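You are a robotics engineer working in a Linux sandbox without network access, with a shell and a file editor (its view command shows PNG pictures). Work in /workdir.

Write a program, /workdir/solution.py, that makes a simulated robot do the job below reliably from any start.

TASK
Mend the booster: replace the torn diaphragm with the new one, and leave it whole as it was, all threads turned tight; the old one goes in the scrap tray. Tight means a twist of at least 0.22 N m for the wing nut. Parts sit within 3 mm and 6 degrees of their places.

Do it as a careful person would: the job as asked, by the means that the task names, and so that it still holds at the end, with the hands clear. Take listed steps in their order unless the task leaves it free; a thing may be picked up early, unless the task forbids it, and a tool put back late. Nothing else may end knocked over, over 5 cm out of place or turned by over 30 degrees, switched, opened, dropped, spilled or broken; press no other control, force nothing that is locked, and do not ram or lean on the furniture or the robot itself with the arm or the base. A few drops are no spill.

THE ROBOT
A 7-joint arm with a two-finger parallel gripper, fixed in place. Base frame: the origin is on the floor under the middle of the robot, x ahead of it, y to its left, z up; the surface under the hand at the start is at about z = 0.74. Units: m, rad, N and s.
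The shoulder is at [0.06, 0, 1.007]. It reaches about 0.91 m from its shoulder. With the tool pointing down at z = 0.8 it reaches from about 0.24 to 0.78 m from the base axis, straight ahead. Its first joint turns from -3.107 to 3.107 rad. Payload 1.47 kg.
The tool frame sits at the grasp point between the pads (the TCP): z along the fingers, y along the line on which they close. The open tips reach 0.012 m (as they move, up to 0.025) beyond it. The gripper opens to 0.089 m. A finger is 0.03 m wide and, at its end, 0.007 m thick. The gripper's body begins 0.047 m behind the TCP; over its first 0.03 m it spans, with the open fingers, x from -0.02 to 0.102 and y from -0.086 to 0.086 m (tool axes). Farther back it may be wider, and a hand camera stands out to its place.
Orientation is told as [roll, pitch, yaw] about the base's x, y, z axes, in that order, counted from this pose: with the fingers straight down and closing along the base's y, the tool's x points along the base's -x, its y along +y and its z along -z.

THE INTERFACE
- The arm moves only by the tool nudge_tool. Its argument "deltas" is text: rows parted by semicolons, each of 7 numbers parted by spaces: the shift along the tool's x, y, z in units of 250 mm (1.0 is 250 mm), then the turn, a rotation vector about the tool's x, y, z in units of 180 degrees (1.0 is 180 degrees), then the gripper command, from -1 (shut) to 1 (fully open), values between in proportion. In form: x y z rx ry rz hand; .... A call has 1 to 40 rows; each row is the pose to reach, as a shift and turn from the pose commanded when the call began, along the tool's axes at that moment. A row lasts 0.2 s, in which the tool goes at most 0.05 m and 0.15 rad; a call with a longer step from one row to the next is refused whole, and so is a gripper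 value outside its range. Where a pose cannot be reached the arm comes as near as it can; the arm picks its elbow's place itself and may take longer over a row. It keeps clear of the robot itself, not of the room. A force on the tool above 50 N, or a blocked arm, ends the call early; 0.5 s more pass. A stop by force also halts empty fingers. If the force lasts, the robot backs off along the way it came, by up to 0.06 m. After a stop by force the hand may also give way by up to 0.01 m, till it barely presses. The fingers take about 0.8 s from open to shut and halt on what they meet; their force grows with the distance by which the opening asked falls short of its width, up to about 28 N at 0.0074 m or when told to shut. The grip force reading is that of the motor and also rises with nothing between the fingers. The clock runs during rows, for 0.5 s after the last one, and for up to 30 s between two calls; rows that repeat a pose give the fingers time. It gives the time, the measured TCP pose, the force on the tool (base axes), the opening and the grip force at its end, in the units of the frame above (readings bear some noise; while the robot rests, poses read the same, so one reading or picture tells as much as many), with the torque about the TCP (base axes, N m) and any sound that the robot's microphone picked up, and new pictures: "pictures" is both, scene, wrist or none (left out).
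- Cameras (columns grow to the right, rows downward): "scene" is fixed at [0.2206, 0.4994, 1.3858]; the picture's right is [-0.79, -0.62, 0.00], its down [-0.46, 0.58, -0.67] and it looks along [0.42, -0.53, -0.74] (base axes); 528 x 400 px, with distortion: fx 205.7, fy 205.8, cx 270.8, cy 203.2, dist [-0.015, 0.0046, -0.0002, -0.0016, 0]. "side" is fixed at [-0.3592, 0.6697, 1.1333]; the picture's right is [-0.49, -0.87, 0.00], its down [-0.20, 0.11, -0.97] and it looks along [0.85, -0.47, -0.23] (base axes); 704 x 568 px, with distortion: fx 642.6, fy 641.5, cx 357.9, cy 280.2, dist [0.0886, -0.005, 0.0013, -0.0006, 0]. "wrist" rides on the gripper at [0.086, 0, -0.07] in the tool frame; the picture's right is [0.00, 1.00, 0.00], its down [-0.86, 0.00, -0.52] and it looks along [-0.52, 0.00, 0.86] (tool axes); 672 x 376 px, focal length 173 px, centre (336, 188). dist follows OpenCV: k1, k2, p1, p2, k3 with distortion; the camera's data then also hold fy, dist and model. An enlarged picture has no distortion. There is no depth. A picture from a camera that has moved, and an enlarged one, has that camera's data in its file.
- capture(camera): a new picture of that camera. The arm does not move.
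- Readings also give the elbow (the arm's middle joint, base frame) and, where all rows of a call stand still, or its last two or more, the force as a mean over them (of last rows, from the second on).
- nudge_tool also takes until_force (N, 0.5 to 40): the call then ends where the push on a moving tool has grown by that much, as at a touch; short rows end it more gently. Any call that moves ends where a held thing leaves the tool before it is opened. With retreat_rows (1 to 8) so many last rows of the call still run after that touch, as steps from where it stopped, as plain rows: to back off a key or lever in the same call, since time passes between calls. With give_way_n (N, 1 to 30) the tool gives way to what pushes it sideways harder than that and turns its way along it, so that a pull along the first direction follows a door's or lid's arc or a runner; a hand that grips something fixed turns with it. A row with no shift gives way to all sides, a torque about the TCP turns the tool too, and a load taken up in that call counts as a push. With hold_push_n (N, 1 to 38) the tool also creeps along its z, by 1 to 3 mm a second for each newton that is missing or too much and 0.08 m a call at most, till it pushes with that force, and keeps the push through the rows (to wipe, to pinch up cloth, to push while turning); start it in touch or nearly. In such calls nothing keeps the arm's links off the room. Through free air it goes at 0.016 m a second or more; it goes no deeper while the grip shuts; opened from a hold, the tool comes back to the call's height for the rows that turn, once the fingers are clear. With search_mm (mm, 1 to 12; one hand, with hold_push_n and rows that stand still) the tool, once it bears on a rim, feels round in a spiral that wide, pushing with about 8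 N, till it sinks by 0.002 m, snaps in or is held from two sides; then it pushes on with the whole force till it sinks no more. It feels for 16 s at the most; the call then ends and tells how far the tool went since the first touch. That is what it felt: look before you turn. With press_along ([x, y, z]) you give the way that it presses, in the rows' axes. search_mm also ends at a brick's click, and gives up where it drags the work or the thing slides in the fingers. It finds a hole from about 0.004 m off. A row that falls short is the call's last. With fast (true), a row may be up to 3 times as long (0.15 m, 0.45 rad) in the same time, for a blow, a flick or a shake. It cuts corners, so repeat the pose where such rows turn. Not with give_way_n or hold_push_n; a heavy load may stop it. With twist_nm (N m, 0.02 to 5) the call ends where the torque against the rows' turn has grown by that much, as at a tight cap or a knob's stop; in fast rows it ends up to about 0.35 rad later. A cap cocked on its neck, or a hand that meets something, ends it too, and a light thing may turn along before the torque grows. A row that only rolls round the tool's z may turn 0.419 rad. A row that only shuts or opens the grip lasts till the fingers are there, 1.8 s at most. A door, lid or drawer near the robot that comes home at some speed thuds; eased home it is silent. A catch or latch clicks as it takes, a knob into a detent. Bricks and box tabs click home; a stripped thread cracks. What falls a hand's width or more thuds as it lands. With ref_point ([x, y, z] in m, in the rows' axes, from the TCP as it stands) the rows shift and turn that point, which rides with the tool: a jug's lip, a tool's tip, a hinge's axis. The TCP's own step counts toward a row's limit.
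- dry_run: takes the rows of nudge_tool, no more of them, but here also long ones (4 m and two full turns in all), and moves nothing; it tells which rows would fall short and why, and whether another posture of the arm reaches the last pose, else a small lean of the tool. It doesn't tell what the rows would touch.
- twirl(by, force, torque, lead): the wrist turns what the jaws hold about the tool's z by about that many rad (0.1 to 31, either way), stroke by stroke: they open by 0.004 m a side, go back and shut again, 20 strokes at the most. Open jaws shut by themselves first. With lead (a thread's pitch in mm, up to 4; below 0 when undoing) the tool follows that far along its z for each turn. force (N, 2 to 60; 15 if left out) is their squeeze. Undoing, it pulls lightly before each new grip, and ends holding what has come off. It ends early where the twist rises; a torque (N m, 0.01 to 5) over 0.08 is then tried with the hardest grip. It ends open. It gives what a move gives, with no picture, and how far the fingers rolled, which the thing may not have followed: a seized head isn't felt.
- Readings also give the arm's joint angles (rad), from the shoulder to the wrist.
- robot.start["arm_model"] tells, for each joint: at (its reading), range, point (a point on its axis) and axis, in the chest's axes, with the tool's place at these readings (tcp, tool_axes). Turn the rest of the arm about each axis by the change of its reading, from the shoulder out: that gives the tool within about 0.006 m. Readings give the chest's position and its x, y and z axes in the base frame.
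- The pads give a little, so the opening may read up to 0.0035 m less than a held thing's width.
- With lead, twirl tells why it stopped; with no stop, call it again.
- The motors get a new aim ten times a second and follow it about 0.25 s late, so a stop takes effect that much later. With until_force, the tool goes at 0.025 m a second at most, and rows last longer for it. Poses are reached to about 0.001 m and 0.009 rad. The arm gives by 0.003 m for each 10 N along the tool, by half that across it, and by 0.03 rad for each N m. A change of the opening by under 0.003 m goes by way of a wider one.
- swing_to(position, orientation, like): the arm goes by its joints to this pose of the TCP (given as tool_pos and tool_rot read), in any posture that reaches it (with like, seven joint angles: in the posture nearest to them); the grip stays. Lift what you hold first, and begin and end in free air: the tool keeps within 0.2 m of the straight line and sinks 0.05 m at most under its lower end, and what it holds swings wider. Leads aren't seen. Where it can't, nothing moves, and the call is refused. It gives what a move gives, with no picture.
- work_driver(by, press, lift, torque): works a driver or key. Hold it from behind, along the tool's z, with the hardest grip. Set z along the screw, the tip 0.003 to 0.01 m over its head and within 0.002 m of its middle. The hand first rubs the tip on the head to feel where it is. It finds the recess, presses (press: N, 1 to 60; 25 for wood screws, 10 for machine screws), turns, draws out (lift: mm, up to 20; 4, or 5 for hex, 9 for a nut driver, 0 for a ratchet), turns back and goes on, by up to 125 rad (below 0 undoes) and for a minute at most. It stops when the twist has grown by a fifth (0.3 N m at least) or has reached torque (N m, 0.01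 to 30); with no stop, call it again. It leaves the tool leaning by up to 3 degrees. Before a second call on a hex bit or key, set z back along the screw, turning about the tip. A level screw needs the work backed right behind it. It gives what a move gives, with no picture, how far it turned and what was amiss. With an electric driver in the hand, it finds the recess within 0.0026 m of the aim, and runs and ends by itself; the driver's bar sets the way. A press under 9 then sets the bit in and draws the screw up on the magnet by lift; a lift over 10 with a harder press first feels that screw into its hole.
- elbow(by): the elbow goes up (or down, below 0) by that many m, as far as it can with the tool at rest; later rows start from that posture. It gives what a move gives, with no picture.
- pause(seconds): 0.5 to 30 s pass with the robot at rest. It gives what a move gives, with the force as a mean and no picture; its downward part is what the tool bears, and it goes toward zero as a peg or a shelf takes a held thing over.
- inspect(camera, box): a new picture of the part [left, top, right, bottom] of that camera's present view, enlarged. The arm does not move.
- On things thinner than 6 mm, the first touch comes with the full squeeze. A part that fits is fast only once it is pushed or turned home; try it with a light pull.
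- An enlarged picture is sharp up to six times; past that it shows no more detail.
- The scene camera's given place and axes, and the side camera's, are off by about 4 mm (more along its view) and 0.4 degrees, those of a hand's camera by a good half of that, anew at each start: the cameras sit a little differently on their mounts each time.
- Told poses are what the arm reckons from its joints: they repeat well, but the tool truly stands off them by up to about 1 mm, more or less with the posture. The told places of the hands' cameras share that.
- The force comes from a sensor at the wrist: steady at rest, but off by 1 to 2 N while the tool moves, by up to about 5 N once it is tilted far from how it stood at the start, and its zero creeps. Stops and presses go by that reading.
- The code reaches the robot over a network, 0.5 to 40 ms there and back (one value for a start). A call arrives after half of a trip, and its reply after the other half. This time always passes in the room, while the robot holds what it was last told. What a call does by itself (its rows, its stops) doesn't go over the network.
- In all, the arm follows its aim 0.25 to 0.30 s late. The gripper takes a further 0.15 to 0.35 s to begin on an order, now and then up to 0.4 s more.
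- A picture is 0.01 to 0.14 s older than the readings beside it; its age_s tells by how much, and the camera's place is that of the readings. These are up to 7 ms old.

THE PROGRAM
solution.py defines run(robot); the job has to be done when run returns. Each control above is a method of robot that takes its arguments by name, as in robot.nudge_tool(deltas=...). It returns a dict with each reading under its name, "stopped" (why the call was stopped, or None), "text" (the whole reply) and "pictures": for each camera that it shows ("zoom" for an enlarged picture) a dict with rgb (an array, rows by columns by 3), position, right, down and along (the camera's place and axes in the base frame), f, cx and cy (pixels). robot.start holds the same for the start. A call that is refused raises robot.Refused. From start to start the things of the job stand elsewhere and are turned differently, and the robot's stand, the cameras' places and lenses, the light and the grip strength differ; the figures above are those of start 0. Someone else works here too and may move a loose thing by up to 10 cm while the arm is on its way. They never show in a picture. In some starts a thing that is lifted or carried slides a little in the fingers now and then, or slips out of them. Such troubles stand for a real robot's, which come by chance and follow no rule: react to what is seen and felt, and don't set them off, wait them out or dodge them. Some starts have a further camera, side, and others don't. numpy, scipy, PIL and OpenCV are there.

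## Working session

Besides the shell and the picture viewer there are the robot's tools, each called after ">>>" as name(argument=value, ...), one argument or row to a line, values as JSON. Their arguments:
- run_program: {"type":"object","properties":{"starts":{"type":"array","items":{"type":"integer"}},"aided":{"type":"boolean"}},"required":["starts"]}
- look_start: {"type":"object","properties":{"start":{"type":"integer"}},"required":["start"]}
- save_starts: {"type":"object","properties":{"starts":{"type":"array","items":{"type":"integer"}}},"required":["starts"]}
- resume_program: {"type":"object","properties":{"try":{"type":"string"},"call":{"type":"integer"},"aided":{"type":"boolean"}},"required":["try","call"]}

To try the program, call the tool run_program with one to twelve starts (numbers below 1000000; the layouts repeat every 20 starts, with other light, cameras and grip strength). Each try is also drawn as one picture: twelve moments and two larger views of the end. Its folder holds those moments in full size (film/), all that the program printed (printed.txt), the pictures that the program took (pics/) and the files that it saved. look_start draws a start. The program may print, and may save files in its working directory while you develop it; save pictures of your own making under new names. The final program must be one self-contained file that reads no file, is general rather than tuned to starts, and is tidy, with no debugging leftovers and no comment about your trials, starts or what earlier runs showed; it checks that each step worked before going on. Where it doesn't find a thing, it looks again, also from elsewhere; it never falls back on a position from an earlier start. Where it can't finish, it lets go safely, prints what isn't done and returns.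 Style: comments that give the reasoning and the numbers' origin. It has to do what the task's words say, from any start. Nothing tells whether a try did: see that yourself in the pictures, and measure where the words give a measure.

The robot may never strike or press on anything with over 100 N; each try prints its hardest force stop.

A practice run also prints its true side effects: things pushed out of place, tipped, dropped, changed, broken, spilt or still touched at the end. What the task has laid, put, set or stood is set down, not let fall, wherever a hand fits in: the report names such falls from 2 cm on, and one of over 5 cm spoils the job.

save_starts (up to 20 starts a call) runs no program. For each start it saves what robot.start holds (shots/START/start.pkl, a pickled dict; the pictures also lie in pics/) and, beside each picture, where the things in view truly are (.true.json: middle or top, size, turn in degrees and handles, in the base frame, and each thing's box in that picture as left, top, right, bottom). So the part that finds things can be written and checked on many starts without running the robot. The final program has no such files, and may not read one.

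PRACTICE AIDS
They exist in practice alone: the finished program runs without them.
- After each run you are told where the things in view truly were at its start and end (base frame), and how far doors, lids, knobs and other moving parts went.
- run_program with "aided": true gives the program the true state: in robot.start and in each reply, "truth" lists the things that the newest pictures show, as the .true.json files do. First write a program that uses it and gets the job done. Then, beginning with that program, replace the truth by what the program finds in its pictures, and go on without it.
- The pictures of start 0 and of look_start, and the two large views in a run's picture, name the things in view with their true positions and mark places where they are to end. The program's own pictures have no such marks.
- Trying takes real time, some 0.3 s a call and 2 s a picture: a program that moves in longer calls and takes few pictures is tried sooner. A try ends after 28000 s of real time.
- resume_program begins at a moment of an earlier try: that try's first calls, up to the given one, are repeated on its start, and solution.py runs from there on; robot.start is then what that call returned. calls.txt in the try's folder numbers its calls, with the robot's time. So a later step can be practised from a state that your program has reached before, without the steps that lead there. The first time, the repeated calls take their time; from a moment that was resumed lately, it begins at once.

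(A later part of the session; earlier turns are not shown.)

```bash
cd /workdir; grep -v "  locate" runs/017_start21/log.txt | cut -c1-330 | head -150
```

```text
   0.0 c208 #### DROP valve plate flip
   0.0 c208 find valve plate
 441.3 c211 pick_up_fallen valve plate
 451.7 c216   settle (-218.1 20.2 58.6 y-135.0 t38.0) ->  (-218.3 20.5 58.9 y-134.9 t38.3) F[-0.2 -0.7 -0.5] Tz-0.08 w63.9 j7 0.99
 453.5 c217   glide 0.7696 -> True (-218.4 20.0 28.2 y-134.9 t38.3) F[-0.4 -0.7 -0.4] Tz-0.06 w63.9 j7 0.97
 456.2 c219   glide 0.7796 -> True (-218.0 20.2 38.6 y-134.9 t38.4) F[-0.4 -0.7 -1.1] Tz-0.06 w52.1 j7 0.97
 459.1 c222 DRY {'stopped': None, 'text': 'every row is in reach', 'every row is in reach': '', 'truth': [{'name': 'diaphragm', 'centre': [0.472, 0.302, 0.749], 'size': [0.052, 0.052, 0.018], 'yaw': -118.0, 'tilt': 0, 'foot_top_z': [0.74, 0.758]}, {'name': 'valve plate', 'centre': [0.307, 0.604, 0.824], 'size': [0.089, 0.052, 0.
 471.8 c227 >> Could not practise plate flip: practice drop
 471.8 c227 let_go 
 475.5 c229 find valve plate
 490.4 c234   recognise valve plate (267.7 -140.8 0.0 y45.1 t0.0)   ->  (240.3 -135.2 14.0 y35.1 t179.5) q0.64
 490.4 c234 pick_up_fallen valve plate
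 501.1 c238   settle (241.5 -134.2 58.4 y-140.8 t38.0) ->  (241.5 -133.7 57.9 y-140.7 t38.1) F[-0.1 -0.7 -0.8] Tz-0.07 w63.5 j7 0.19
 502.9 c239   glide 0.7694 -> True (241.9 -134.1 28.6 y-140.7 t38.1) F[-0.2 -0.4 -0.7] Tz-0.05 w63.5 j7 0.18
 505.9 c241   glide 0.7794 -> True (241.5 -134.6 38.5 y-141.0 t38.1) F[ 0.  -0.6 -1.1] Tz-0.07 w52.1 j7 0.19
 508.8 c243 turn_over valve plate
 508.8 c244   DRY {'stopped': None, 'text': 'every row is in reach', 'every row is in reach': '', 'truth': [{'name': 'diaphragm', 'centre': [0.472, 0.302, 0.749], 'size': [0.052, 0.052, 0.018], 'yaw': -118.0, 'tilt': 0, 'foot_top_z': [0.74, 0.758]}, {'name': 'valve plate', 'centre': [0.521, 0.168, 0.831], 'size': [0.089, 0.052, 
 516.8 c247   settle (200.0 -140.0 57.5 y-45.0 t76.0) ->  (200.6 -141.0 57.9 y-45.2 t76.0) F[-1.1 -1.3 -1.3] Tz-0.17 w52.1 j7 -2.80
 519.1 c248   touch_down 0.7784 -> False (200.1 -140.8 37.1 y-45.2 t76.0) F[-1.  -1.4 -1.3] Tz-0.16 w52.1 j7 -2.83
 524.8 c251 find valve plate
 530.9 c254 pick_up valve plate
 530.9 c254   best_grasp valve plate ->  [ 0.    0.   24.27  0.    0.    0.  ] w72 True
 535.3 c256   settle (203.9 -139.8 44.3 y141.2 t0.0) ->  (203.8 -140.1 44.6 y141.3 t0.2) F[-0.5  0.3 -0.5] Tz0.00 w72.5 j7 1.68
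 536.9 c258   glide 0.7652 -> True (204.2 -140.4 24.7 y141.2 t0.3) F[-0.8  0.5 -0.8] Tz0.01 w72.5 j7 1.65
 539.2 c259   shut_on valve plate ->  (203.8 -140.2 24.8 y141.3 t0.3) F[-0.4  0.4 -0.5] Tz0.00 w52.1 j7 1.65
 540.2 c260   glide 0.7752 -> True (204.0 -140.3 34.9 y141.3 t0.3) F[-0.5  0.2 -1.1] Tz0.00 w52.1 j7 1.67
 540.2 c260 park valve plate
 550.6 c263   set_down (-220.0 20.0 0.0 y-0.0 t0.0)
 550.6 c264     check_hold  ->  [  0.52  -0.19 -24.66  -0.23  -0.04  -0.07] truth [0.292, 0.605, 0.806] y-45.0 t0
 556.5 c266     touch_down 0.7656 -> True (-220.7 19.9 25.3 y-0.0 t0.4) F[-0.4  0.5  0.2] Tz0.02 w52.1 j7 -1.12
 559.2 c268 find valve plate
 561.9 c271 #### OK valve plate  truth [0.293, 0.605, 0.747] y-45.0 t0
 561.9 c271 #### DROP pump head flip
 561.9 c271 find pump head
 565.5 c273 pick_up_fallen pump head
 575.1 c277   settle (-155.2 -72.8 69.3 y-120.0 t38.0) ->  (-155.1 -73.4 68.5 y-120.0 t38.3) F[ 0.  -0.2 -0.9] Tz-0.01 w62.9 j7 0.55
 576.8 c278   glide 0.7802 -> True (-154.9 -73.5 39.3 y-120.0 t38.3) F[ 0.  -0.1 -0.1] Tz-0.01 w62.9 j7 0.53
 579.5 c280   glide 0.7902 -> True (-154.9 -73.7 49.2 y-120.0 t38.3) F[ 0.2  0.  -1. ] Tz0.00 w49.9 j7 0.54
 581.4 c281     !! ['stopped in row 4: the held thing left the tool; the commanded pose is now the measured one']
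 581.4 c281 >> Could not practise head flip: the part slipped out of the fingers
 581.4 c281 let_go 
 585.8 c284 find pump head
 591.9 c288   recognise pump head (-160.2 -81.0 0.0 y45.1 t0.0)   ->  (-175.7 -75.0 0.0 y-22.4 t0.0) q0.73
 591.9 c288 pick_up pump head
 591.9 c288   best_grasp pump head ->  [ 0.    0.   48.75  0.    0.    0.  ] w48 True
 597.2 c290   settle (-175.7 -75.0 64.6 y-22.4 t0.0) ->  (-176.1 -75.3 65.0 y-22.3 t0.2) F[-0.7  0.6 -0.2] Tz0.00 w48.4 j7 -0.73
 598.8 c292   glide 0.7897 -> True (-176.3 -74.8 48.9 y-22.3 t0.2) F[-0.4  0.4 -0.5] Tz0.01 w48.4 j7 -0.73
 600.5 c293   shut_on pump head ->  (-176.3 -74.8 49.0 y-22.3 t0.2) F[-0.4  0.4 -0.4] Tz0.00 w27.9 j7 -0.73
 601.5 c294   glide 0.7997 -> True (-175.9 -75.1 59.4 y-22.3 t0.2) F[-0.5  0.2 -1.2] Tz0.00 w27.9 j7 -0.73
 601.5 c294 park pump head
 606.5 c296   set_down (-160.0 -80.0 0.0 y-0.0 t0.0)
 606.5 c297     check_hold  ->  [  0.4   -0.12 -49.11  -0.     0.17  -0.19] truth [0.265, 0.492, 0.861] y-45.0 t0
 612.9 c299     touch_down 0.7900 -> True (-161.2 -79.3 49.0 y0.2 t0.3) F[-0.7  0.1  0.3] Tz0.01 w27.9 j7 -1.12
 616.0 c301 find pump head
 618.9 c304 #### OK pump head  truth [0.265, 0.493, 0.756] y-45.0 t0
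 618.9 c304 #### DROP first wing nut any
 618.9 c304 find first wing nut
 622.3 c306 pick_up_fallen first wing nut
 628.6 c309   settle (-61.3 -97.2 62.9 y-74.1 t12.7) ->  (-61.2 -97.3 62.0 y-74.4 t12.6) F[-0.6  0.6 -0.2] Tz0.03 w46.8 j7 -0.03
 630.3 c310   glide 0.7738 -> True (-61.4 -96.9 32.2 y-74.4 t12.6) F[-0.5  0.9 -0.4] Tz0.04 w46.8 j7 -0.02
 632.8 c312   glide 0.7838 -> True (-61.3 -97.1 42.5 y-74.4 t12.5) F[-0.4  0.9 -0.9] Tz0.04 w35.7 j7 -0.02
 635.7 c315 DRY {'stopped': None, 'text': 'every row is in reach', 'every row is in reach': '', 'truth': [{'name': 'diaphragm', 'centre': [0.472, 0.302, 0.749], 'size': [0.052, 0.052, 0.018], 'yaw': -118.0, 'tilt': 0, 'foot_top_z': [0.74, 0.758]}, {'name': 'valve plate', 'centre': [0.293, 0.605, 0.747], 'size': [0.089, 0.052, 0.
 646.0 c319 >> Could not practise nut0 any: practice drop
 646.0 c319 let_go 
 649.7 c321 find first wing nut
 665.6 c327   recognise first wing nut (176.3 -116.9 0.0 y45.1 t0.0)   ->  (183.5 -133.3 12.0 y59.5 t117.5) q0.74
 665.6 c327 pick_up_fallen first wing nut
 675.6 c331   settle (198.7 -142.9 58.8 y148.0 t12.7) ->  (198.3 -143.0 57.9 y148.1 t12.6) F[-0.6  0.3 -0.4] Tz-0.02 w47.7 j7 1.27
 677.3 c332   glide 0.7698 -> True (198.4 -143.3 27.4 y148.1 t12.6) F[-1.   0.1 -0.2] Tz-0.02 w47.7 j7 1.19
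 680.0 c334   glide 0.7798 -> True (198.5 -142.8 38.2 y148.1 t12.8) F[-0.7  0.2 -0.7] Tz-0.04 w36.0 j7 1.21
 682.3 c336 turn_over first wing nut
 682.3 c337   DRY {'stopped': None, 'text': 'would fall short: row 1, 2, 3 (row 1: joint 7 at its end (1 is at the shoulder); short by 0.006 m and 0.977 rad; another posture of the arm reaches the last pose)', 'would fall short': 'row 1, 2, 3 (row 1: joint 7 at its end (1 is at the shoulder); short by 0.006 m and 0.977 rad; anot
 693.5 c341   settle (180.0 -140.0 47.8 y-30.0 t70.0) ->  (179.0 -140.0 47.4 y-29.9 t70.2) F[-0.7 -1.2 -0.8] Tz-0.17 w36.0 j7 -2.74
 695.9 c342   touch_down 0.7687 -> False (179.3 -140.0 26.5 y-29.8 t70.2) F[-0.9 -1.3 -0.9] Tz-0.19 w36.0 j7 -2.77
 701.3 c345 find first wing nut
 707.4 c348 pick_up first wing nut
 707.4 c348   best_grasp first wing nut ->  [ 0.    0.   27.46  0.    0.    0.  ] w34 True
 711.8 c350   settle (165.9 -133.5 54.3 y-115.2 t0.0) ->  (165.6 -133.6 53.3 y-115.1 t0.2) F[-0.5  0.7 -0.5] Tz0.01 w34.1 j7 0.05
 713.7 c352   glide 0.7684 -> True (165.3 -133.2 26.2 y-115.1 t0.2) F[-0.3  0.5 -0.4] Tz0.00 w34.1 j7 0.02
 715.3 c353   shut_on first wing nut ->  (165.8 -133.8 26.5 y-115.1 t0.1) F[-0.5  0.5 -0.4] Tz0.01 w14.9 j7 0.01
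 716.2 c354   glide 0.7784 -> True (165.3 -134.0 37.0 y-115.1 t0.1) F[-0.5  0.5 -0.7] Tz0.01 w14.9 j7 0.03
 716.2 c354 park first wing nut
 723.8 c357   set_down (-60.0 -100.0 0.0 y-0.0 t0.0)
 723.8 c358     check_hold  ->  [  0.01  -0.06 -25.9    0.12   0.31   0.11] truth [0.321, 0.408, 0.934] y134.0 t0 [0.349, 0.519, 0.751] y134.0 t0
 730.1 c360     touch_down 0.7668 -> True (-60.4 -99.3 26.5 y-0.2 t0.1) F[-0.5  0.5 -0.1] Tz0.01 w14.9 j7 -1.41
 733.2 c362 find first wing nut
 736.1 c365 #### OK first wing nut  truth [0.321, 0.408, 0.751] y135.0 t0 [0.349, 0.519, 0.751] y134.0 t0
 736.1 c365 #### DROP clamp bar any
 736.1 c365 find clamp bar
 739.5 c367 find clamp bar
 740.7 c369 pick_up clamp bar
 740.7 c369   best_grasp clamp bar ->  [ 0.    0.   26.98  0.    0.    0.  ] w40 True
 745.4 c372   settle (40.0 -140.2 43.0 y0.0 t0.0) ->  (39.4 -140.4 42.1 y-0.1 t0.2) F[-0.7  0.8 -0.5] Tz0.02 w40.0 j7 -1.62
 747.0 c374   glide 0.7679 -> True (39.7 -139.4 26.7 y-0.2 t0.1) F[-0.4  0.3 -0.3] Tz0.01 w40.0 j7 -1.64
 748.7 c375   shut_on clamp bar ->  (39.7 -139.4 26.8 y-0.2 t0.0) F[-0.5  0.4 -0.4] Tz0.00 w20.1 j7 -1.64
 749.6 c376   glide 0.7779 -> True (39.7 -139.8 36.6 y-0.1 t0.1) F[-0.7  0.5 -0.7] Tz0.01 w20.1 j7 -1.63
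 756.8 c380 >> Could not practise bar any: practice drop
 756.8 c380 let_go 
 760.5 c382 find clamp bar
 767.6 c387   recognise clamp bar (39.8 -119.0 0.0 y45.1 t0.0)   ->  (39.7 -131.6 8.6 y179.9 t90.6) q0.67
 767.6 c387 pick_up_fallen clamp bar
 767.6 c387 push_over clamp bar
 782.9 c389   glide 0.7778 -> True (39.3 -100.9 36.5 y-179.8 t0.2) F[-0.7  0.5 -0.3] Tz0.01 w0.0 j7 1.54
 787.0 c391 find clamp bar
 793.1 c394   recognise clamp bar (39.7 -126.6 -1.4 y45.1 t0.0)   ->  (40.1 -138.3 -1.4 y0.0 t0.0) q0.75
 793.1 c394 pick_up clamp bar
 793.1 c394   best_grasp clamp bar ->  [  0.     0.    26.98   0.     0.   180.  ] w40 True
 797.8 c397   settle (40.1 -138.3 41.5 y0.0 t0.0) ->  (39.9 -138.8 41.2 y-0.2 t0.2) F[-0.4  0.  -0.3] Tz0.00 w39.7 j7 -1.62
 799.3 c399   glide 0.7665 -> True (39.1 -137.9 24.8 y-0.2 t0.2) F[-0.6  0.1 -0.2] Tz0.01 w39.7 j7 -1.63
 801.0 c400   shut_on clamp bar ->  (39.0 -137.8 25.1 y-0.2 t0.3) F[-0.8  0.1  0.3] Tz0.02 w20.1 j7 -1.63
 802.0 c401   glide 0.7765 -> True (40.2 -138.1 34.7 y-0.2 t0.2) F[-0.6  0.1 -0.8] Tz0.00 w20.1 j7 -1.62
 802.0 c401 park clamp bar
 804.2 c402     !! ['stopped in row 5: the held thing left the tool; the commanded pose is now the measured one']
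 804.2 c402 >> Could not practise bar any: the part slipped out of the fingers
 804.2 c402 let_go 
 807.0 c404 find clamp bar
 821.7 c410   recognise clamp bar (40.0 -140.3 0.0 y45.1 t0.0)   ->  (50.5 -106.9 -6.5 y48.1 t27.4) q0.31
 830.0 c413   recognise clamp bar (29.6 -95.8 0.0 y46.5 t0.0)   ->  (29.7 -96.5 0.0 y46.6 t0.0) q0.73
 830.0 c413 pick_up clamp bar
 830.0 c413   best_grasp clamp bar ->  [  0.     0.    26.98   0.     0.   180.  ] w40 True
 835.3 c415   settle (29.7 -96.5 43.0 y46.6 t0.0) ->  (30.3 -96.9 43.1 y46.4 t0.2) F[-0.3  0.1 -0.2] Tz0.01 w39.7 j7 -2.39
 836.8 c417   glide 0.7679 -> True (29.9 -96.6 27.4 y46.5 t0.2) F[-0.6  0.6 -0.2] Tz0.02 w39.7 j7 -2.39
 838.5 c418   shut_on clamp bar ->  (29.9 -96.6 27.4 y46.5 t0.2) F[-0.6  0.6 -0. ] Tz0.01 w20.1 j7 -2.39
 839.6 c419   glide 0.7779 -> True (29.9 -96.6 37.5 y46.5 t0.2) F[-0.5  0.3 -0.6] Tz0.00 w20.1 j7 -2.38
 839.6 c419 park clamp bar
 844.8 c421   set_down (40.0 -140.0 0.0 y-180.0 t0.0)
 844.8 c422     check_hold  ->  [  0.86  -0.15 -27.6   -0.2    0.18 179.86] truth [0.363, 0.308, 0.899] y-46.0 t180
 850.5 c424     touch_down 0.7685 -> True (39.1 -139.5 27.2 y0.3 t0.1) F[-0.7  0.2  0.3] Tz0.01 w20.1 j7 -1.60
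 853.6 c426 find clamp bar
 856.5 c429 #### OK clamp bar  truth [0.363, 0.308, 0.745] y-45.0 t180
 856.5 c429 #### DROP second wing nut flip
 856.5 c429 find second wing nut
 859.9 c431 pick_up_fallen second wing nut
 866.9 c435   settle (-127.0 -0.3 63.2 y-0.1 t38.0) ->  (-126.3 -0.8 63.1 y-0.2 t38.1) F[-0.8  1.2 -0.2] Tz0.00 w26.4 j7 -0.87
 868.7 c436   glide 0.7742 -> True (-126.4 -0.5 33.3 y-0.2 t38.1) F[-0.7  1.1 -0.1] Tz0.00 w26.4 j7 -0.84
 871.2 c438   glide 0.7842 -> True (-126.6 -0.4 43.5 y-0.2 t38.0) F[-0.6  1.1 -0.4] Tz-0.01 w14.9 j7 -0.85
 874.7 c441 DRY {'stopped': None, 'text': 'every row is in reach', 'every row is in reach': '', 'truth': [{'name': 'diaphragm', 'centre': [0.472, 0.302, 0.749], 'size': [0.052, 0.052, 0.018], 'yaw': -118.0, 'tilt': 0, 'foot_top_z': [0.74, 0.758]}, {'name': 'valve plate', 'centre': [0.293, 0.605, 0.747], 'size': [0.089, 0.052, 0.
 885.7 c445 >> Could not practise nut1 flip: practice drop
 885.7 c445 let_go 
 889.4 c447 find second wing nut
 895.5 c451   recognise second wing nut (196.9 -116.3 0.0 y45.1 t0.0)   ->  (199.3 -131.1 21.3 y-93.5 t179.1) q0.00
 895.5 c452 >> cpu 70
```

```bash
cd /workdir; ls; ls src dev runs; wc -l src/*.py; cat dev/build.sh
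```

```text
dev
pics
runs
shots
solution.py
src
start0
v
dev:
M0.npy
M1.npy
b1.py
b2.py
build.sh
debug.py
drop.py
drops.py
e1.py
e2.py
e3.py
e4.py
e5.py
e6.py
e7.py
e8.py
ed.py
env.py
fake.py
lg.py
lib0.py
m1.py
m2.py
m3.py
m4.py
m5.py
m6.py
m7.py
m8.py
mid.py
mos.py
ortho_starts.py
ov.py
p1.py
par.py
resume.py
src_v1
t1.py
t2.py
t3.py
tr.py
viz.py
x1.py

runs:
002_start0
003_start0
004_start0
005_start0
006_start0
007_start0
008_start0
009_start0
010_start0
011_start0
012_start0
013_start1
013_start10
013_start13
013_start3
014_start11
014_start12
014_start13
014_start14
014_start15
014_start2
014_start4
014_start5
014_start6
014_start7
014_start8
014_start9
015_start13
015_start16
015_start17
015_start18
015_start19
015_start2
015_start20
015_start21
015_start22
015_start23
015_start5
015_start9
016_start21
017_start21

src:
a_geometry.py
b_models.py
c_vision.py
d_arm.py
e_bench.py
f_job.py
  207 src/a_geometry.py
   97 src/b_models.py
  217 src/c_vision.py
  142 src/d_arm.py
  440 src/e_bench.py
  550 src/f_job.py
 1653 total
#!/bin/bash
# build.sh [final]
cd /workdir
python3 - "$@" <<'PY'
import glob,sys
s='\n\n\n'.join(open(f).read().strip('\n') for f in sorted(glob.glob('src/*.py')))+'\n'
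if 'final' not in sys.argv: s+=open('dev/debug.py').read()
for a in sys.argv[1:]:
    if a.endswith('.py'): s+=open(a).read()
open('solution.py','w').write(s); compile(s,'solution.py','exec'); print(len(s.split('\n')),'lines')
PY
```

```bash
cd /workdir; cat src/a_geometry.py src/b_models.py
```

```text
import contextlib
import copy
import functools
import itertools

import cv2
import numpy as np
from scipy.spatial import ConvexHull
from scipy.spatial.transform import Rotation

MM = 0.001
DEG = np.pi / 180


# --------------------------------------------------------------------------------------
# Poses are 4 x 4 matrices.
# --------------------------------------------------------------------------------------

def pose(x=0.0, y=0.0, z=0.0, yaw=0.0):
    c, s = np.cos(yaw), np.sin(yaw)
    return np.array([[c, -s, 0, x], [s, c, 0, y], [0, 0, 1, z], [0, 0, 0, 1.0]])


def step(six):
    """The pose of a shift and a rotation vector; many of them give many poses."""
    six = np.asarray(six, float)
    out = np.zeros(six.shape[:-1] + (4, 4))
    out[..., :3, :3] = Rotation.from_rotvec(six[..., 3:]).as_matrix()
    out[..., :3, 3] = six[..., :3]
    out[..., 3, 3] = 1
    return out


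def unstep(T):
    return np.r_[T[:3, 3], Rotation.from_matrix(T[:3, :3]).as_rotvec()]


def inv(T):
    return np.linalg.inv(T)


def apply(T, points):
    return np.asarray(points) @ T[:3, :3].T + T[:3, 3]


def raised(T, by):
    return pose(z=by) @ T


def at_height(T, z):
    return raised(T, z - T[2, 3])


def yaw_of(T):
    return np.arctan2(T[1, 0], T[0, 0])


def tilt_of(T):
    return np.arccos(np.clip(T[2, 2], -1, 1))


def level(T):
    """The upright pose nearest to T."""
    return pose(*T[:3, 3], np.arctan2(T[1, 0] - T[0, 1], T[0, 0] + T[1, 1]))


def leaning(angle):
    """A turn about y; above 0 it lifts the hand's camera."""
    return step([0, 0, 0, 0, angle, 0])


def gap(A, B):
    """How far apart two poses are, seen from above."""
    return float(np.hypot(*(A[:2, 3] - B[:2, 3])))


def apart(poses, least=0.08):
    """Those of the poses that do not lie near an earlier one."""
    given = []
    for T in poses:
        if all(gap(T, other) > least for other in given):
            given.append(T)
            yield T


def wrap(angle, period=2 * np.pi):
    return (angle + period / 2) % period - period / 2


def grid(*axes):
    return np.stack(np.meshgrid(*axes, indexing="ij"), -1).reshape(-1, len(axes))


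def span(half, pitch):
    n = int(round(half / pitch))
    return np.arange(-n, n + 1) * pitch


# --------------------------------------------------------------------------------------
# Shapes serve both to fit outlines to pictures and to keep the hand clear of things.
# --------------------------------------------------------------------------------------

def ring(r, z, x=0.0, y=0.0):
    n = 4 * int(np.clip(r, 4, 12))
    a = np.arange(n) * 2 * np.pi / n
    return np.c_[x + r * np.cos(a), y + r * np.sin(a), np.full(n, float(z))]


def lathe(*profile, x=0.0, y=0.0):
    """A round solid from its (radius, height) pairs."""
    return np.vstack([ring(r, z, x, y) for r, z in profile])


def block(xs, ys, zs):
    return grid(xs, ys, zs).astype(float)


def rounded(half_x, half_y, r, z):
    """The outline of a rectangle with round corners."""
    a = np.radians([q + k for q in (0, 90, 180, 270) for k in (1, 22, 45, 68, 89)])
    x, y = np.cos(a), np.sin(a)
    return np.c_[np.sign(x) * (half_x - r) + r * x, np.sign(y) * (half_y - r) + r * y, np.full(len(a), float(z))]


def both(*clouds):
    """Each cloud of points, and the same half a turn round."""
    return [c * s for c in clouds for s in ([1, 1, 1], [-1, -1, 1])]


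class Shape:
    """Convex solids (point clouds) with closed lines and coloured spots on them, all given in mm."""

    def __init__(self, solids, lines=(), tints=None, contrast=1.0, pitch=1.5):
        self.solids, self.lines, self.contrast = list(solids), list(lines), contrast
        self.tints = {name: np.asarray(spots, float) for name, spots in (tints or {}).items()}
        self.corners = np.vstack(self.solids) * MM
        self.radius = np.hypot(*self.corners[:, :2].T).max()
        self.planes, edges = [], []
        for cloud in self.solids:
            hull = ConvexHull(cloud)
            normals = hull.equations[:, :3]
            self.planes.append(np.unique(np.round(hull.equations * [1, 1, 1, MM], 7), axis=0))
            for i, k in itertools.product(range(len(normals)), range(3)):
                j = hull.neighbors[i, k]
                if j > i and normals[i] @ normals[j] < 0.9999:
                    edges.append((*cloud[np.delete(hull.simplices[i], k)], normals[i], normals[j]))
        for line in self.lines:
            edges += [(a, b, np.zeros(3), np.zeros(3)) for a, b in zip(line, np.roll(line, 1, 0))]
        rows = []
        for a, b, left, right in edges:
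            length = np.linalg.norm(b - a)
            n = max(1, int(round(length / pitch)))
            rows += [np.r_[(a + (b - a) * (k + 0.5) / n) * MM, (b - a) / n * MM, left, right] for k in range(n)]
        rows = np.array(rows)
        # An edge shows only where no other solid lies against it or covers it.
        at, out = rows[:, :3], 0.3 * MM
        beside = [at + out * (a - 0.3 * b) for a, b in ((rows[:, 6:9], rows[:, 9:]), (rows[:, 9:], rows[:, 6:9]))]
        covered = np.minimum(*map(self.distance, beside)) < -0.01 * MM
        rows = rows[~covered & (self.distance(at) > -0.2 * MM)]
        self.points, self.runs, self.left, self.right = np.split(rows, 4, axis=1)

    def seen_from(self, T):
        """The same shape in other axes, in which its pose is T."""
        moved, turn = copy.copy(self), T[:3, :3].T
        moved.corners, moved.points = apply(T, self.corners), apply(T, self.points)
        moved.runs, moved.left, moved.right = self.runs @ turn, self.left @ turn, self.right @ turn
        moved.planes = [p @ inv(T) for p in self.planes]
        moved.tints = {name: apply(T, spots * MM) / MM for name, spots in self.tints.items()}
        return moved

    def lowest(self, T):
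        return (self.corners @ T[2, :3]).min() + T[2, 3]

    def footing(self, T):
        """The upright pose right under the middle of the shape at T."""
        corners = apply(T, self.corners)
        return pose(*(corners.min(0) + corners.max(0))[:2] / 2, self.lowest(T))

    def toppled(self, T):
        """Where the shape comes to lie when it tips from T onto its underside."""
        corners = apply(T, self.corners)
        pivot = corners[corners[:, 2].argmin()]
        return pose(*pivot, yaw_of(level(T))) @ pose(*-apply(inv(T), pivot)[:2])

    def distance(self, points):
        """A lower bound of the distance from each point to the shape; below 0 inside."""
        return np.min([(points @ p[:, :3].T + p[:, 3]).max(1) for p in self.planes], axis=0)

    def hides(self, points, eye, skin=0.15 * MM):
        """Which points the shape, less a thin skin, hides from the eye."""
        hidden = np.zeros(len(points), bool)
        for p in self.planes:
            start = points @ p[:, :3].T + p[:, 3] + skin
            rate = (eye - points) @ p[:, :3].T + 1e-12
            cross = -start / rate
            enter = np.where(rate < 0, cross, 0).max(1).clip(0, None)
            leave = np.where(rate > 0, cross, 1).min(1).clip(None, 1)
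            hidden |= enter < leave
        return hidden

    def outline(self, eye):
        """Which edge points show from the eye: silhouettes, folds of over 35 degrees, and lines."""
        ray = eye - self.points
        left, right = (ray * self.left).sum(1), (ray * self.right).sum(1)
        fold = (self.left * self.right).sum(1) < np.cos(35 * DEG)
        shown = np.flatnonzero((left * right < 0) | (fold & (left >= 0) & (right >= 0)))
        return shown[~self.hides(self.points[shown], eye)]
# --------------------------------------------------------------------------------------
# The things and the hand. Sizes (mm) were measured by fitting outlines to close pictures
# taken from several sides. Each thing's origin is the middle of its underside, and its
# x runs along the line of the studs.
# --------------------------------------------------------------------------------------

STUD = 36          # the studs stand this far to either side of the pump's axis
STUD_TOP = 158.8
PISTONS = np.array([(13 * np.cos(a), 13 * np.sin(a)) for a in np.radians([90, 210, 330])])


def lugs(low, high):
    return both(lathe((8.5, low), (8.5, high), x=STUD), block((22, STUD), (-7, 7), (low, high)))


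def barb(*profile):
    return lathe(*profile)[:, [0, 2, 1]] + [0, 0, 9.7]


def diaphragm(colour, contrast):
    on, between = np.c_[PISTONS, [18] * 3], np.c_[-1.3 * PISTONS, [18] * 3]
    return Shape([lathe((26, 6.4), (26, 16.6), (25, 17.5), (23, 18)), lathe((16, 0), (16, 6.4))],
                 [ring(6.55, 18, x, y) for x, y in PISTONS], {colour: on, "light": on, "dark": between}, contrast)


def joined(*placed, **looks):
    """One shape from (shape, x, z) triples."""
    return Shape([solid + [x, 0, z] for shape, x, z in placed for solid in shape.solids],
                 [line + [x, 0, z] for shape, x, z in placed for line in shape.lines], **looks)


BODY = Shape([block((-69.8, 69.8), (-54.8, 54.8), (0, 5.7)), lathe((28.5, 5.7), (28.5, 78.5))]
             + both(*(lathe((7.2, 5.7), (7.2, 7.7), x=57, y=y) for y in (-42, 42)),
                    block((26, 44.7), (-9, 9), (62.8, 75)),
                    lathe((3, 75), (3, STUD_TOP - 1.3), (2, STUD_TOP), x=STUD)),
             [ring(17.1, 78.5)], pitch=2.5)

NEW_DIAPHRAGM = diaphragm("white", contrast=1.0)     # white pistons on black
OLD_DIAPHRAGM = diaphragm("ochre", contrast=0.15)    # ochre pistons on brown

VALVES = [(x, y, 14) for x in (-13, 13) for y in (-9, 9)]
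PLATE = Shape([lathe((26, 0), (26, 14))] + lugs(3, 11),
              both(ring(3.65, 11, STUD)) + [ring(r, 14) for r in (5.55, 22.1, 23.6)]
              + [ring(5.55, z, x, y) for x, y, z in VALVES], tints={"red": VALVES})

HEAD = Shape([lathe((26, 0), (26, 15.7), (23.5, 18.2), (19, 20.9), (14, 22)), lathe((14, 16), (14, 31.8))]
             + lugs(0.6, 8.6) + both(barb((7.6, 22), (7.6, 33.5)), barb((5.7, 33.5), (5.7, 39), (4.3, 46))),
             both(ring(3.65, 8.6, STUD)),
             tints={"red": [(0, y, 12) for y in (31, 36, 41)], "blue": [(0, -y, 12) for y in (31, 36, 41)]})

BAR = Shape([block((-46.9, 46.9), (-9.9, 9.9), (0, 10))], both(ring(3.85, 10, STUD)))

WING = np.array([(x, y, z) for y in (-1.8, 1.8)
                 for x, z in ((6, 2), (11, 3), (18, 12), (17.4, 20.3), (13.4, 21.3), (6.8, 11.4))])
NUT = Shape([lathe((7.55, 0), (7.55, 10.3), (6.95, 11.4))] + both(WING), [ring(3.4, 11.4)], pitch=1.0)

# Of the smooth tray only the silhouette shows; its walls matter to the fingers alone.
TRAY = Shape(both(block((-64, 64), (47.5, 50.5), (0, 24)), block((62.5, 66), (-49, 49), (0, 24)))
             + [block((-63, 63), (-48, 48), (0, 4))], pitch=3)
TRAY_OUTLINE = Shape([np.vstack([rounded(66.5 - inset, 51 - inset, 12.5 - inset, z)
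                                 for inset, z in ((2, 0), (0, 21), (0.6, 22.5), (1.8, 23.3), (3, 23.5))])],
                     pitch=3, tints={"red": np.c_[grid((-48, 0, 48), (-34, 34)), [12] * 6]})
TRAY_FLOOR = 4 * MM

# Heights of the parts' undersides over the bench when the pump is whole.
SEATS = {"diaphragm": 72, "plate": 90, "head": 104, "bar": 136, "nut": 146}
WHOLE_PUMP = joined((BODY, 0, 0), (OLD_DIAPHRAGM, 0, SEATS["diaphragm"]), (PLATE, 0, SEATS["plate"]),
                    (HEAD, 0, SEATS["head"]), (BAR, 0, SEATS["bar"]), pitch=2.5,
                    tints={"blue": [(x, y, 6) for x in (-62, -40, 40, 62) for y in (-28, 28)]
                           + [(x, y, 6) for x in (-30, 0, 30) for y in (-47, 47)]})

# The hand's frame is the tool's, turned upright: z points up, the jaws close along y, and
# the camera stands out on the -x side.
FLIP = np.diag([-1.0, 1, -1, 1])
OPEN = 0.0888


def tip_reach(opening):
    """How far the fingertips reach beyond the TCP; the fingers swing on links of 55 mm."""
    def swing(width):
        return np.sqrt(0.055 ** 2 - (width / 2 - 0.0089) ** 2)
    return 0.012 + swing(opening) - swing(OPEN)


@functools.lru_cache(None)
def hand_shape(opening_mm, whole):
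    """The fingers and the palm, which hide things from the camera; if whole, also the rest of the hand."""
    y, tip, share = opening_mm / 2, -tip_reach(opening_mm * MM) / MM, opening_mm * MM / OPEN
    link = np.vstack([block((-14, 14), (y + 3, y + 19), (tip + 38, tip + 52)),
                      block((-14, 14), (52 + 34 * share,), (37 + 28 * share,)), block((-14, 14), (12, 50), (70,))])
    solids = both(block((-15.5, 15.5), (y, y + 6.5), (tip, tip + 40)),
                  block((-10, 10), (y + 6, y + 14), (tip + 9, tip + 45)), link)
    solids.append(np.vstack([block((-22, 22), (-51, 51), (45,)), block((-37, 37), (-51, 51), (150,))]))
    if whole:
        solids += [block((33, 56), (-25, 25), (80, 116)), block((-110, -75), (-13, 13), (63, 96)),
                   block((-85, -37), (-13, 13), (88, 125)), lathe((45, 150), (45, 295))]
    return Shape(solids, pitch=6)
```

```bash
cd /workdir; cat src/c_vision.py
```

```text
# --------------------------------------------------------------------------------------
# Vision: outlines of the shapes, fitted to the edges in the hand camera's pictures.
# --------------------------------------------------------------------------------------

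DARK = 20.0        # grey levels added before taking ratios, so that grain in the dark counts little
FAINT = 0.03       # a change of brightness per pixel that is as likely wood grain as an edge
GRAIN = 0.05       # the same for the coarse search, per width of its blur
FINE = 0.6 * MM    # how closely the shapes match the things
# From logarithms of red, green and blue to 0 (not that colour) .. 1. The bench has r - g up to 0.2.
# Old pistons have r - b of 0.32 or more, new ones of 0.12 or less.
TINTS = {"red": lambda r, g, b: (r - g - 0.3) / 0.2, "blue": lambda r, g, b: (b - r - 0.05) / 0.2,
         "ochre": lambda r, g, b: (r - b - 0.18) / 0.1, "white": lambda r, g, b: (b - r + 0.28) / 0.1}


def score(found):
    """Of a pose and how well it fits, the latter."""
    return found[1]


def sample(image, pixels):
    """The image at rows of pixel places; nought outside it."""
    pixels = np.ascontiguousarray(pixels, np.float32)
    parts = np.array_split(pixels, len(pixels) // 30000 + 1)
    return np.concatenate([cv2.remap(image, part, None, cv2.INTER_LINEAR) for part in parts])


class View:
    """One picture of the hand camera, white-balanced, with the hand's pose at the time."""

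    def __init__(self, picture, hand, opening, mount, white):
        self.smooth = cv2.GaussianBlur((picture["rgb"] / white).astype(np.float32), (0, 0), 0.9)
        self.f, self.centre = picture["f"], np.array([picture["cx"], picture["cy"]])
        self.hand, self.camera = hand, hand @ mount
        self.fingers = (hand_shape(round(opening / MM), False), hand)

    def pixels(self, points):
        """Where points, given in the camera's axes, lie in the picture."""
        return self.centre + self.f * points[..., :2] / np.maximum(points[..., 2:], 1e-3)

    def project(self, points):
        return self.pixels(apply(inv(self.camera), points))

    def inside(self, pixels, margin=2):
        return ((pixels >= margin) & (pixels < np.array(self.smooth.shape[1::-1]) - 1 - margin)).all(-1)

    def free_sight(self, points, blockers=()):
        """Which points of the room lie in the picture with neither the hand nor a blocker before them."""
        seen = self.inside(self.project(points))
        for shape, T in (self.fingers, *blockers):
            back = inv(T)
            seen[seen] = ~shape.hides(apply(back, points[seen]), apply(back, self.camera[:3, 3]), skin=-0.3 * MM)
        return seen

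    def outline(self, shape, T, blockers=()):
        shown = shape.outline(apply(inv(T), self.camera[:3, 3]))
        return shown[self.free_sight(apply(T, shape.points[shown]), blockers)]

    def share_seen(self, shape, T, blockers):
        return len(self.outline(shape, T, blockers)) / max(len(shape.outline(apply(inv(T), self.camera[:3, 3]))), 1)

    def edges_near(self, shape, shown, to_camera, reach):
        """Look across each outline point for the likeliest edge within reach (m).

        Gives the normals, the places found, each point's share of the outline's length,
        how clear its edge is (0 to 1), and the size of a pixel (m)."""
        points = apply(to_camera, shape.points[shown])
        at = self.pixels(points)
        run = self.pixels(apply(to_camera, shape.points[shown] + shape.runs[shown])) - at
        length = np.linalg.norm(run, axis=1) + 1e-9
        along = run / length[:, None]
        normal = along[:, ::-1] * [1, -1]
        pixel = np.median(points[:, 2]) / self.f
        wide = max(reach / pixel, 1.5)
        offsets = span(wide + 1.5, 0.5)
        line = at[:, None] + offsets[:, None] * normal[:, None]
        profile = np.mean([sample(self.smooth, line + k * along[:, None]) for k in (-1.5, 0, 1.5)], axis=0)
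        slope = np.linalg.norm(profile[:, 2:] - profile[:, :-2], axis=2)
        contrast = slope / (profile[:, 1:-1].mean(2) + DARK)
        before, here, after = slope[:, :-2], slope[:, 1:-1], slope[:, 2:]
        clear = contrast[:, 1:-1] ** 2 / (contrast[:, 1:-1] ** 2 + FAINT ** 2) * ((here >= before) & (here > after))
        best = (clear * np.exp(-0.5 * (offsets[2:-2] / (0.7 * wide)) ** 2)).argmax(1)
        a, b, c, clear = (v[np.arange(len(best)), best] for v in (before, here, after, clear))
        offset = offsets[2:-2][best] + np.clip(0.25 * (a - c) / np.minimum(a - 2 * b + c, -1e-6), -0.25, 0.25)
        return normal, at + offset[:, None] * normal, length / length.sum(), clear, pixel

    def directions(self, blur):
        """Each pixel's edge direction as a doubled-angle vector: long at a clear edge, short in clutter."""
        light = np.log(cv2.GaussianBlur(self.smooth, (0, 0), 0.4 * blur) + DARK)
        gx, gy = (cv2.Sobel(light, cv2.CV_32F, *order) * blur / 8 for order in ((1, 0), (0, 1)))
        xx, yy, xy = (cv2.GaussianBlur(v.sum(2), (0, 0), 0.7 * blur) for v in (gx * gx, gy * gy, gx * gy))
        return np.dstack([yy - xx, -2 * xy]) / (xx + yy + GRAIN ** 2)[..., None]

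    def tint_match(self, shape, poses):
        """How well (0 to 1) the picture has the shape's colours where each pose puts them."""
        to_camera = (inv(self.camera) @ poses).astype(np.float32)
        match, light = np.ones(len(poses)), {}
        for name, spots in shape.tints.items():
            at = self.pixels(spots * MM @ to_camera[:, :3, :3].transpose(0, 2, 1) + to_camera[:, None, :3, 3])
            r, g, b = np.log(sample(self.smooth, at) + 5).transpose(2, 0, 1)
            if name in TINTS:
                match = np.minimum(match, np.clip(TINTS[name](r, g, b), 0, 1).mean(1))
            else:
                light[name] = np.median(g, axis=1)
                match *= self.inside(at).all(1)
        if light:
            match = np.minimum(match, np.clip((light["light"] - light["dark"]) / shape.contrast, 0, 1))
        return match

    def scan(self, shape, poses, pitch, blockers=None):
        """Score (-1 to 1) poses that lie about pitch (m) apart by how well the outline runs along edges.

        With blockers, even an empty list, what they and the fingers hide is left out."""
        to_camera = (inv(self.camera) @ poses).astype(np.float32)
        field = self.directions(max(0.6 * pitch * self.f / np.median(to_camera[:, 2, 3]), 1.0))
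        # Poses that are seen from about the same side share one outline.
        eyes = -np.einsum("nji,nj->ni", to_camera[:, :3, :3], to_camera[:, :3, 3])
        sides = np.round(4 * eyes / np.linalg.norm(eyes, axis=1, keepdims=True)) @ [1, 9, 81]
        scores = np.full(len(poses), -1.0)
        for side in np.unique(sides):
            group = np.flatnonzero(sides == side)
            typical = group[np.linalg.norm(eyes[group] - eyes[group].mean(0), axis=1).argmin()]
            shown = shape.outline(eyes[typical]) if blockers is None else self.outline(shape, poses[typical], blockers)
            if len(shown) < 12:
                continue
            length = np.cumsum(np.linalg.norm(shape.runs[shown], axis=1))
            shown = shown[np.searchsorted(length, np.linspace(0, length[-1], 122)[1:-1])]
            points, runs = shape.points[shown].astype(np.float32), shape.runs[shown].astype(np.float32)
            for chunk in np.array_split(group, len(group) // 2000 + 1):
                turn = to_camera[chunk, :3, :3].transpose(0, 2, 1)
                p, t = points @ turn + to_camera[chunk, None, :3, 3], runs @ turn
                dx, dy = (t[..., k] * p[..., 2] - p[..., k] * t[..., 2] for k in (0, 1))
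                found = sample(field, self.pixels(p))
                scores[chunk] = ((found[..., 0] * (dx * dx - dy * dy) + found[..., 1] * 2 * dx * dy)
                                 / (dx * dx + dy * dy + 1e-20)).mean(1)
        return scores

    def candidates(self, shape, poses, pitch, count):
        """The likeliest few of many poses, each at a place of its own."""
        poses = poses[self.inside(self.project(poses[:, :3, 3]))]
        match = self.tint_match(shape, poses) if len(poses) else np.zeros(0)
        poses, match = poses[match > 0.3], match[match > 0.3]
        if not len(poses):
            return []
        return peaks(poses, self.scan(shape, poses, pitch) + 0.3 * match, count, 4 * pitch)

    def locate(self, shape, T, slack, blockers=(), tries=4):
        """The shape's pose within slack of T (along and about its own axes), and how well (0 to 1) it fits."""
        slack = np.array(slack, float)
        lever = np.r_[1, 1, 1, [0.6 * shape.radius] * 3]
        left, guesses = slack * lever, [T]
        for pitch in np.array([3.2, 1.6, 0.8]) * MM:
            if left.max() > 2.5 * pitch or pitch < MM:
                steps = step(grid(*(span(half, pitch) for half in left)) / lever)
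                poses = np.concatenate([guess @ steps for guess in guesses])
                scores = self.scan(shape, poses, pitch, blockers) + 0.2 * self.tint_match(shape, poses)
                guesses = peaks(poses, scores + 1, tries, 2.5 * pitch, lever[3])
                left = np.minimum(left, 1.5 * pitch)

        def refined(guess):
            U, support, _ = fit(shape, [self], guess, np.minimum(slack, 2 * MM / lever), 1.2 * MM, blockers)
            return U, support * min(1.0, 0.3 + 2 * self.tint_match(shape, U[None])[0])

        # The coarse score is blunt along the line of sight, so the fine fit has the last word.
        expected, found = refined(T), max(map(refined, guesses), key=score, default=(T, 0))
        return found if found[1] > expected[1] + 0.02 else expected


def peaks(poses, scores, count, apart, lever=0.0):
    """The best-scoring few poses that lie well apart; a turn counts as its arc at the lever's end."""
    best, scores = [], scores.copy()
    while len(best) < count and scores.max() > 0:
        best.append(poses[scores.argmax()])
        change = (poses - best[-1])[:, :3] * [0.7 * lever, 0.7 * lever, 0.7 * lever, 1]
        scores[np.linalg.norm(change, axis=(1, 2)) < apart] = 0
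    return best


def fit(shape, views, T, slack, reach, blockers=(), mount_slack=(0,) * 6):
    """Move T till the shape's outline lies on the edges of all views.

    slack says how far T may be off along and about its own axes (0: not at all), reach
    how far off an edge may lie at first. With mount_slack the camera's mount is fitted too.
    Gives the pose, the share of the outline that has an edge, and the mount's correction."""
    slack = np.r_[slack, mount_slack]
    free = np.flatnonzero(slack)
    x = np.zeros(12)

    def to_camera(view, x):
        return inv(view.camera @ step(x[6:])) @ T @ step(x[:6])

    support = 0.0
    for radius in np.r_[np.geomspace(reach, FINE, 4), FINE]:
        found = []
        for view in views:
            shown = view.outline(shape, view.camera @ to_camera(view, x), blockers)
            if len(shown) >= 12:
                found.append((view, shape.points[shown], *view.edges_near(shape, shown, to_camera(view, x), radius)))
        if not found:
            return T, 0.0, np.eye(4)

        def misses(x):
            return np.concatenate([((view.pixels(apply(to_camera(view, x), points)) - edge) * normal).sum(1) * pixel
                                   for view, points, normal, edge, _, _, pixel in found])

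        share = np.concatenate([f[4] * f[5] for f in found])
        pixel = np.concatenate([np.full(len(f[1]), f[6]) for f in found])
        scatter = np.maximum(0.3 * radius, 0.5 * pixel)
        for _ in range(3):
            miss = misses(x)
            slopes = np.stack([(misses(x + 1e-5 * np.eye(12)[k]) - miss) / 1e-5 for k in free], 1)
            # Neighbouring points err alike, so an outline counts as some 40 measures.
            weight = 40 * share / scatter ** 2 / (1 + (miss / scatter) ** 2) ** 2
            prior = slack[free] ** -2.0
            x[free] -= np.linalg.solve(slopes.T @ (slopes * weight[:, None]) + np.diag(prior),
                                       slopes.T @ (weight * miss) + prior * x[free])
        support = float(share @ np.exp(-0.5 * (misses(x) / (1.5 * scatter)) ** 2)) / len(found)
    return T @ step(x[:6]), support, step(x[6:])
```

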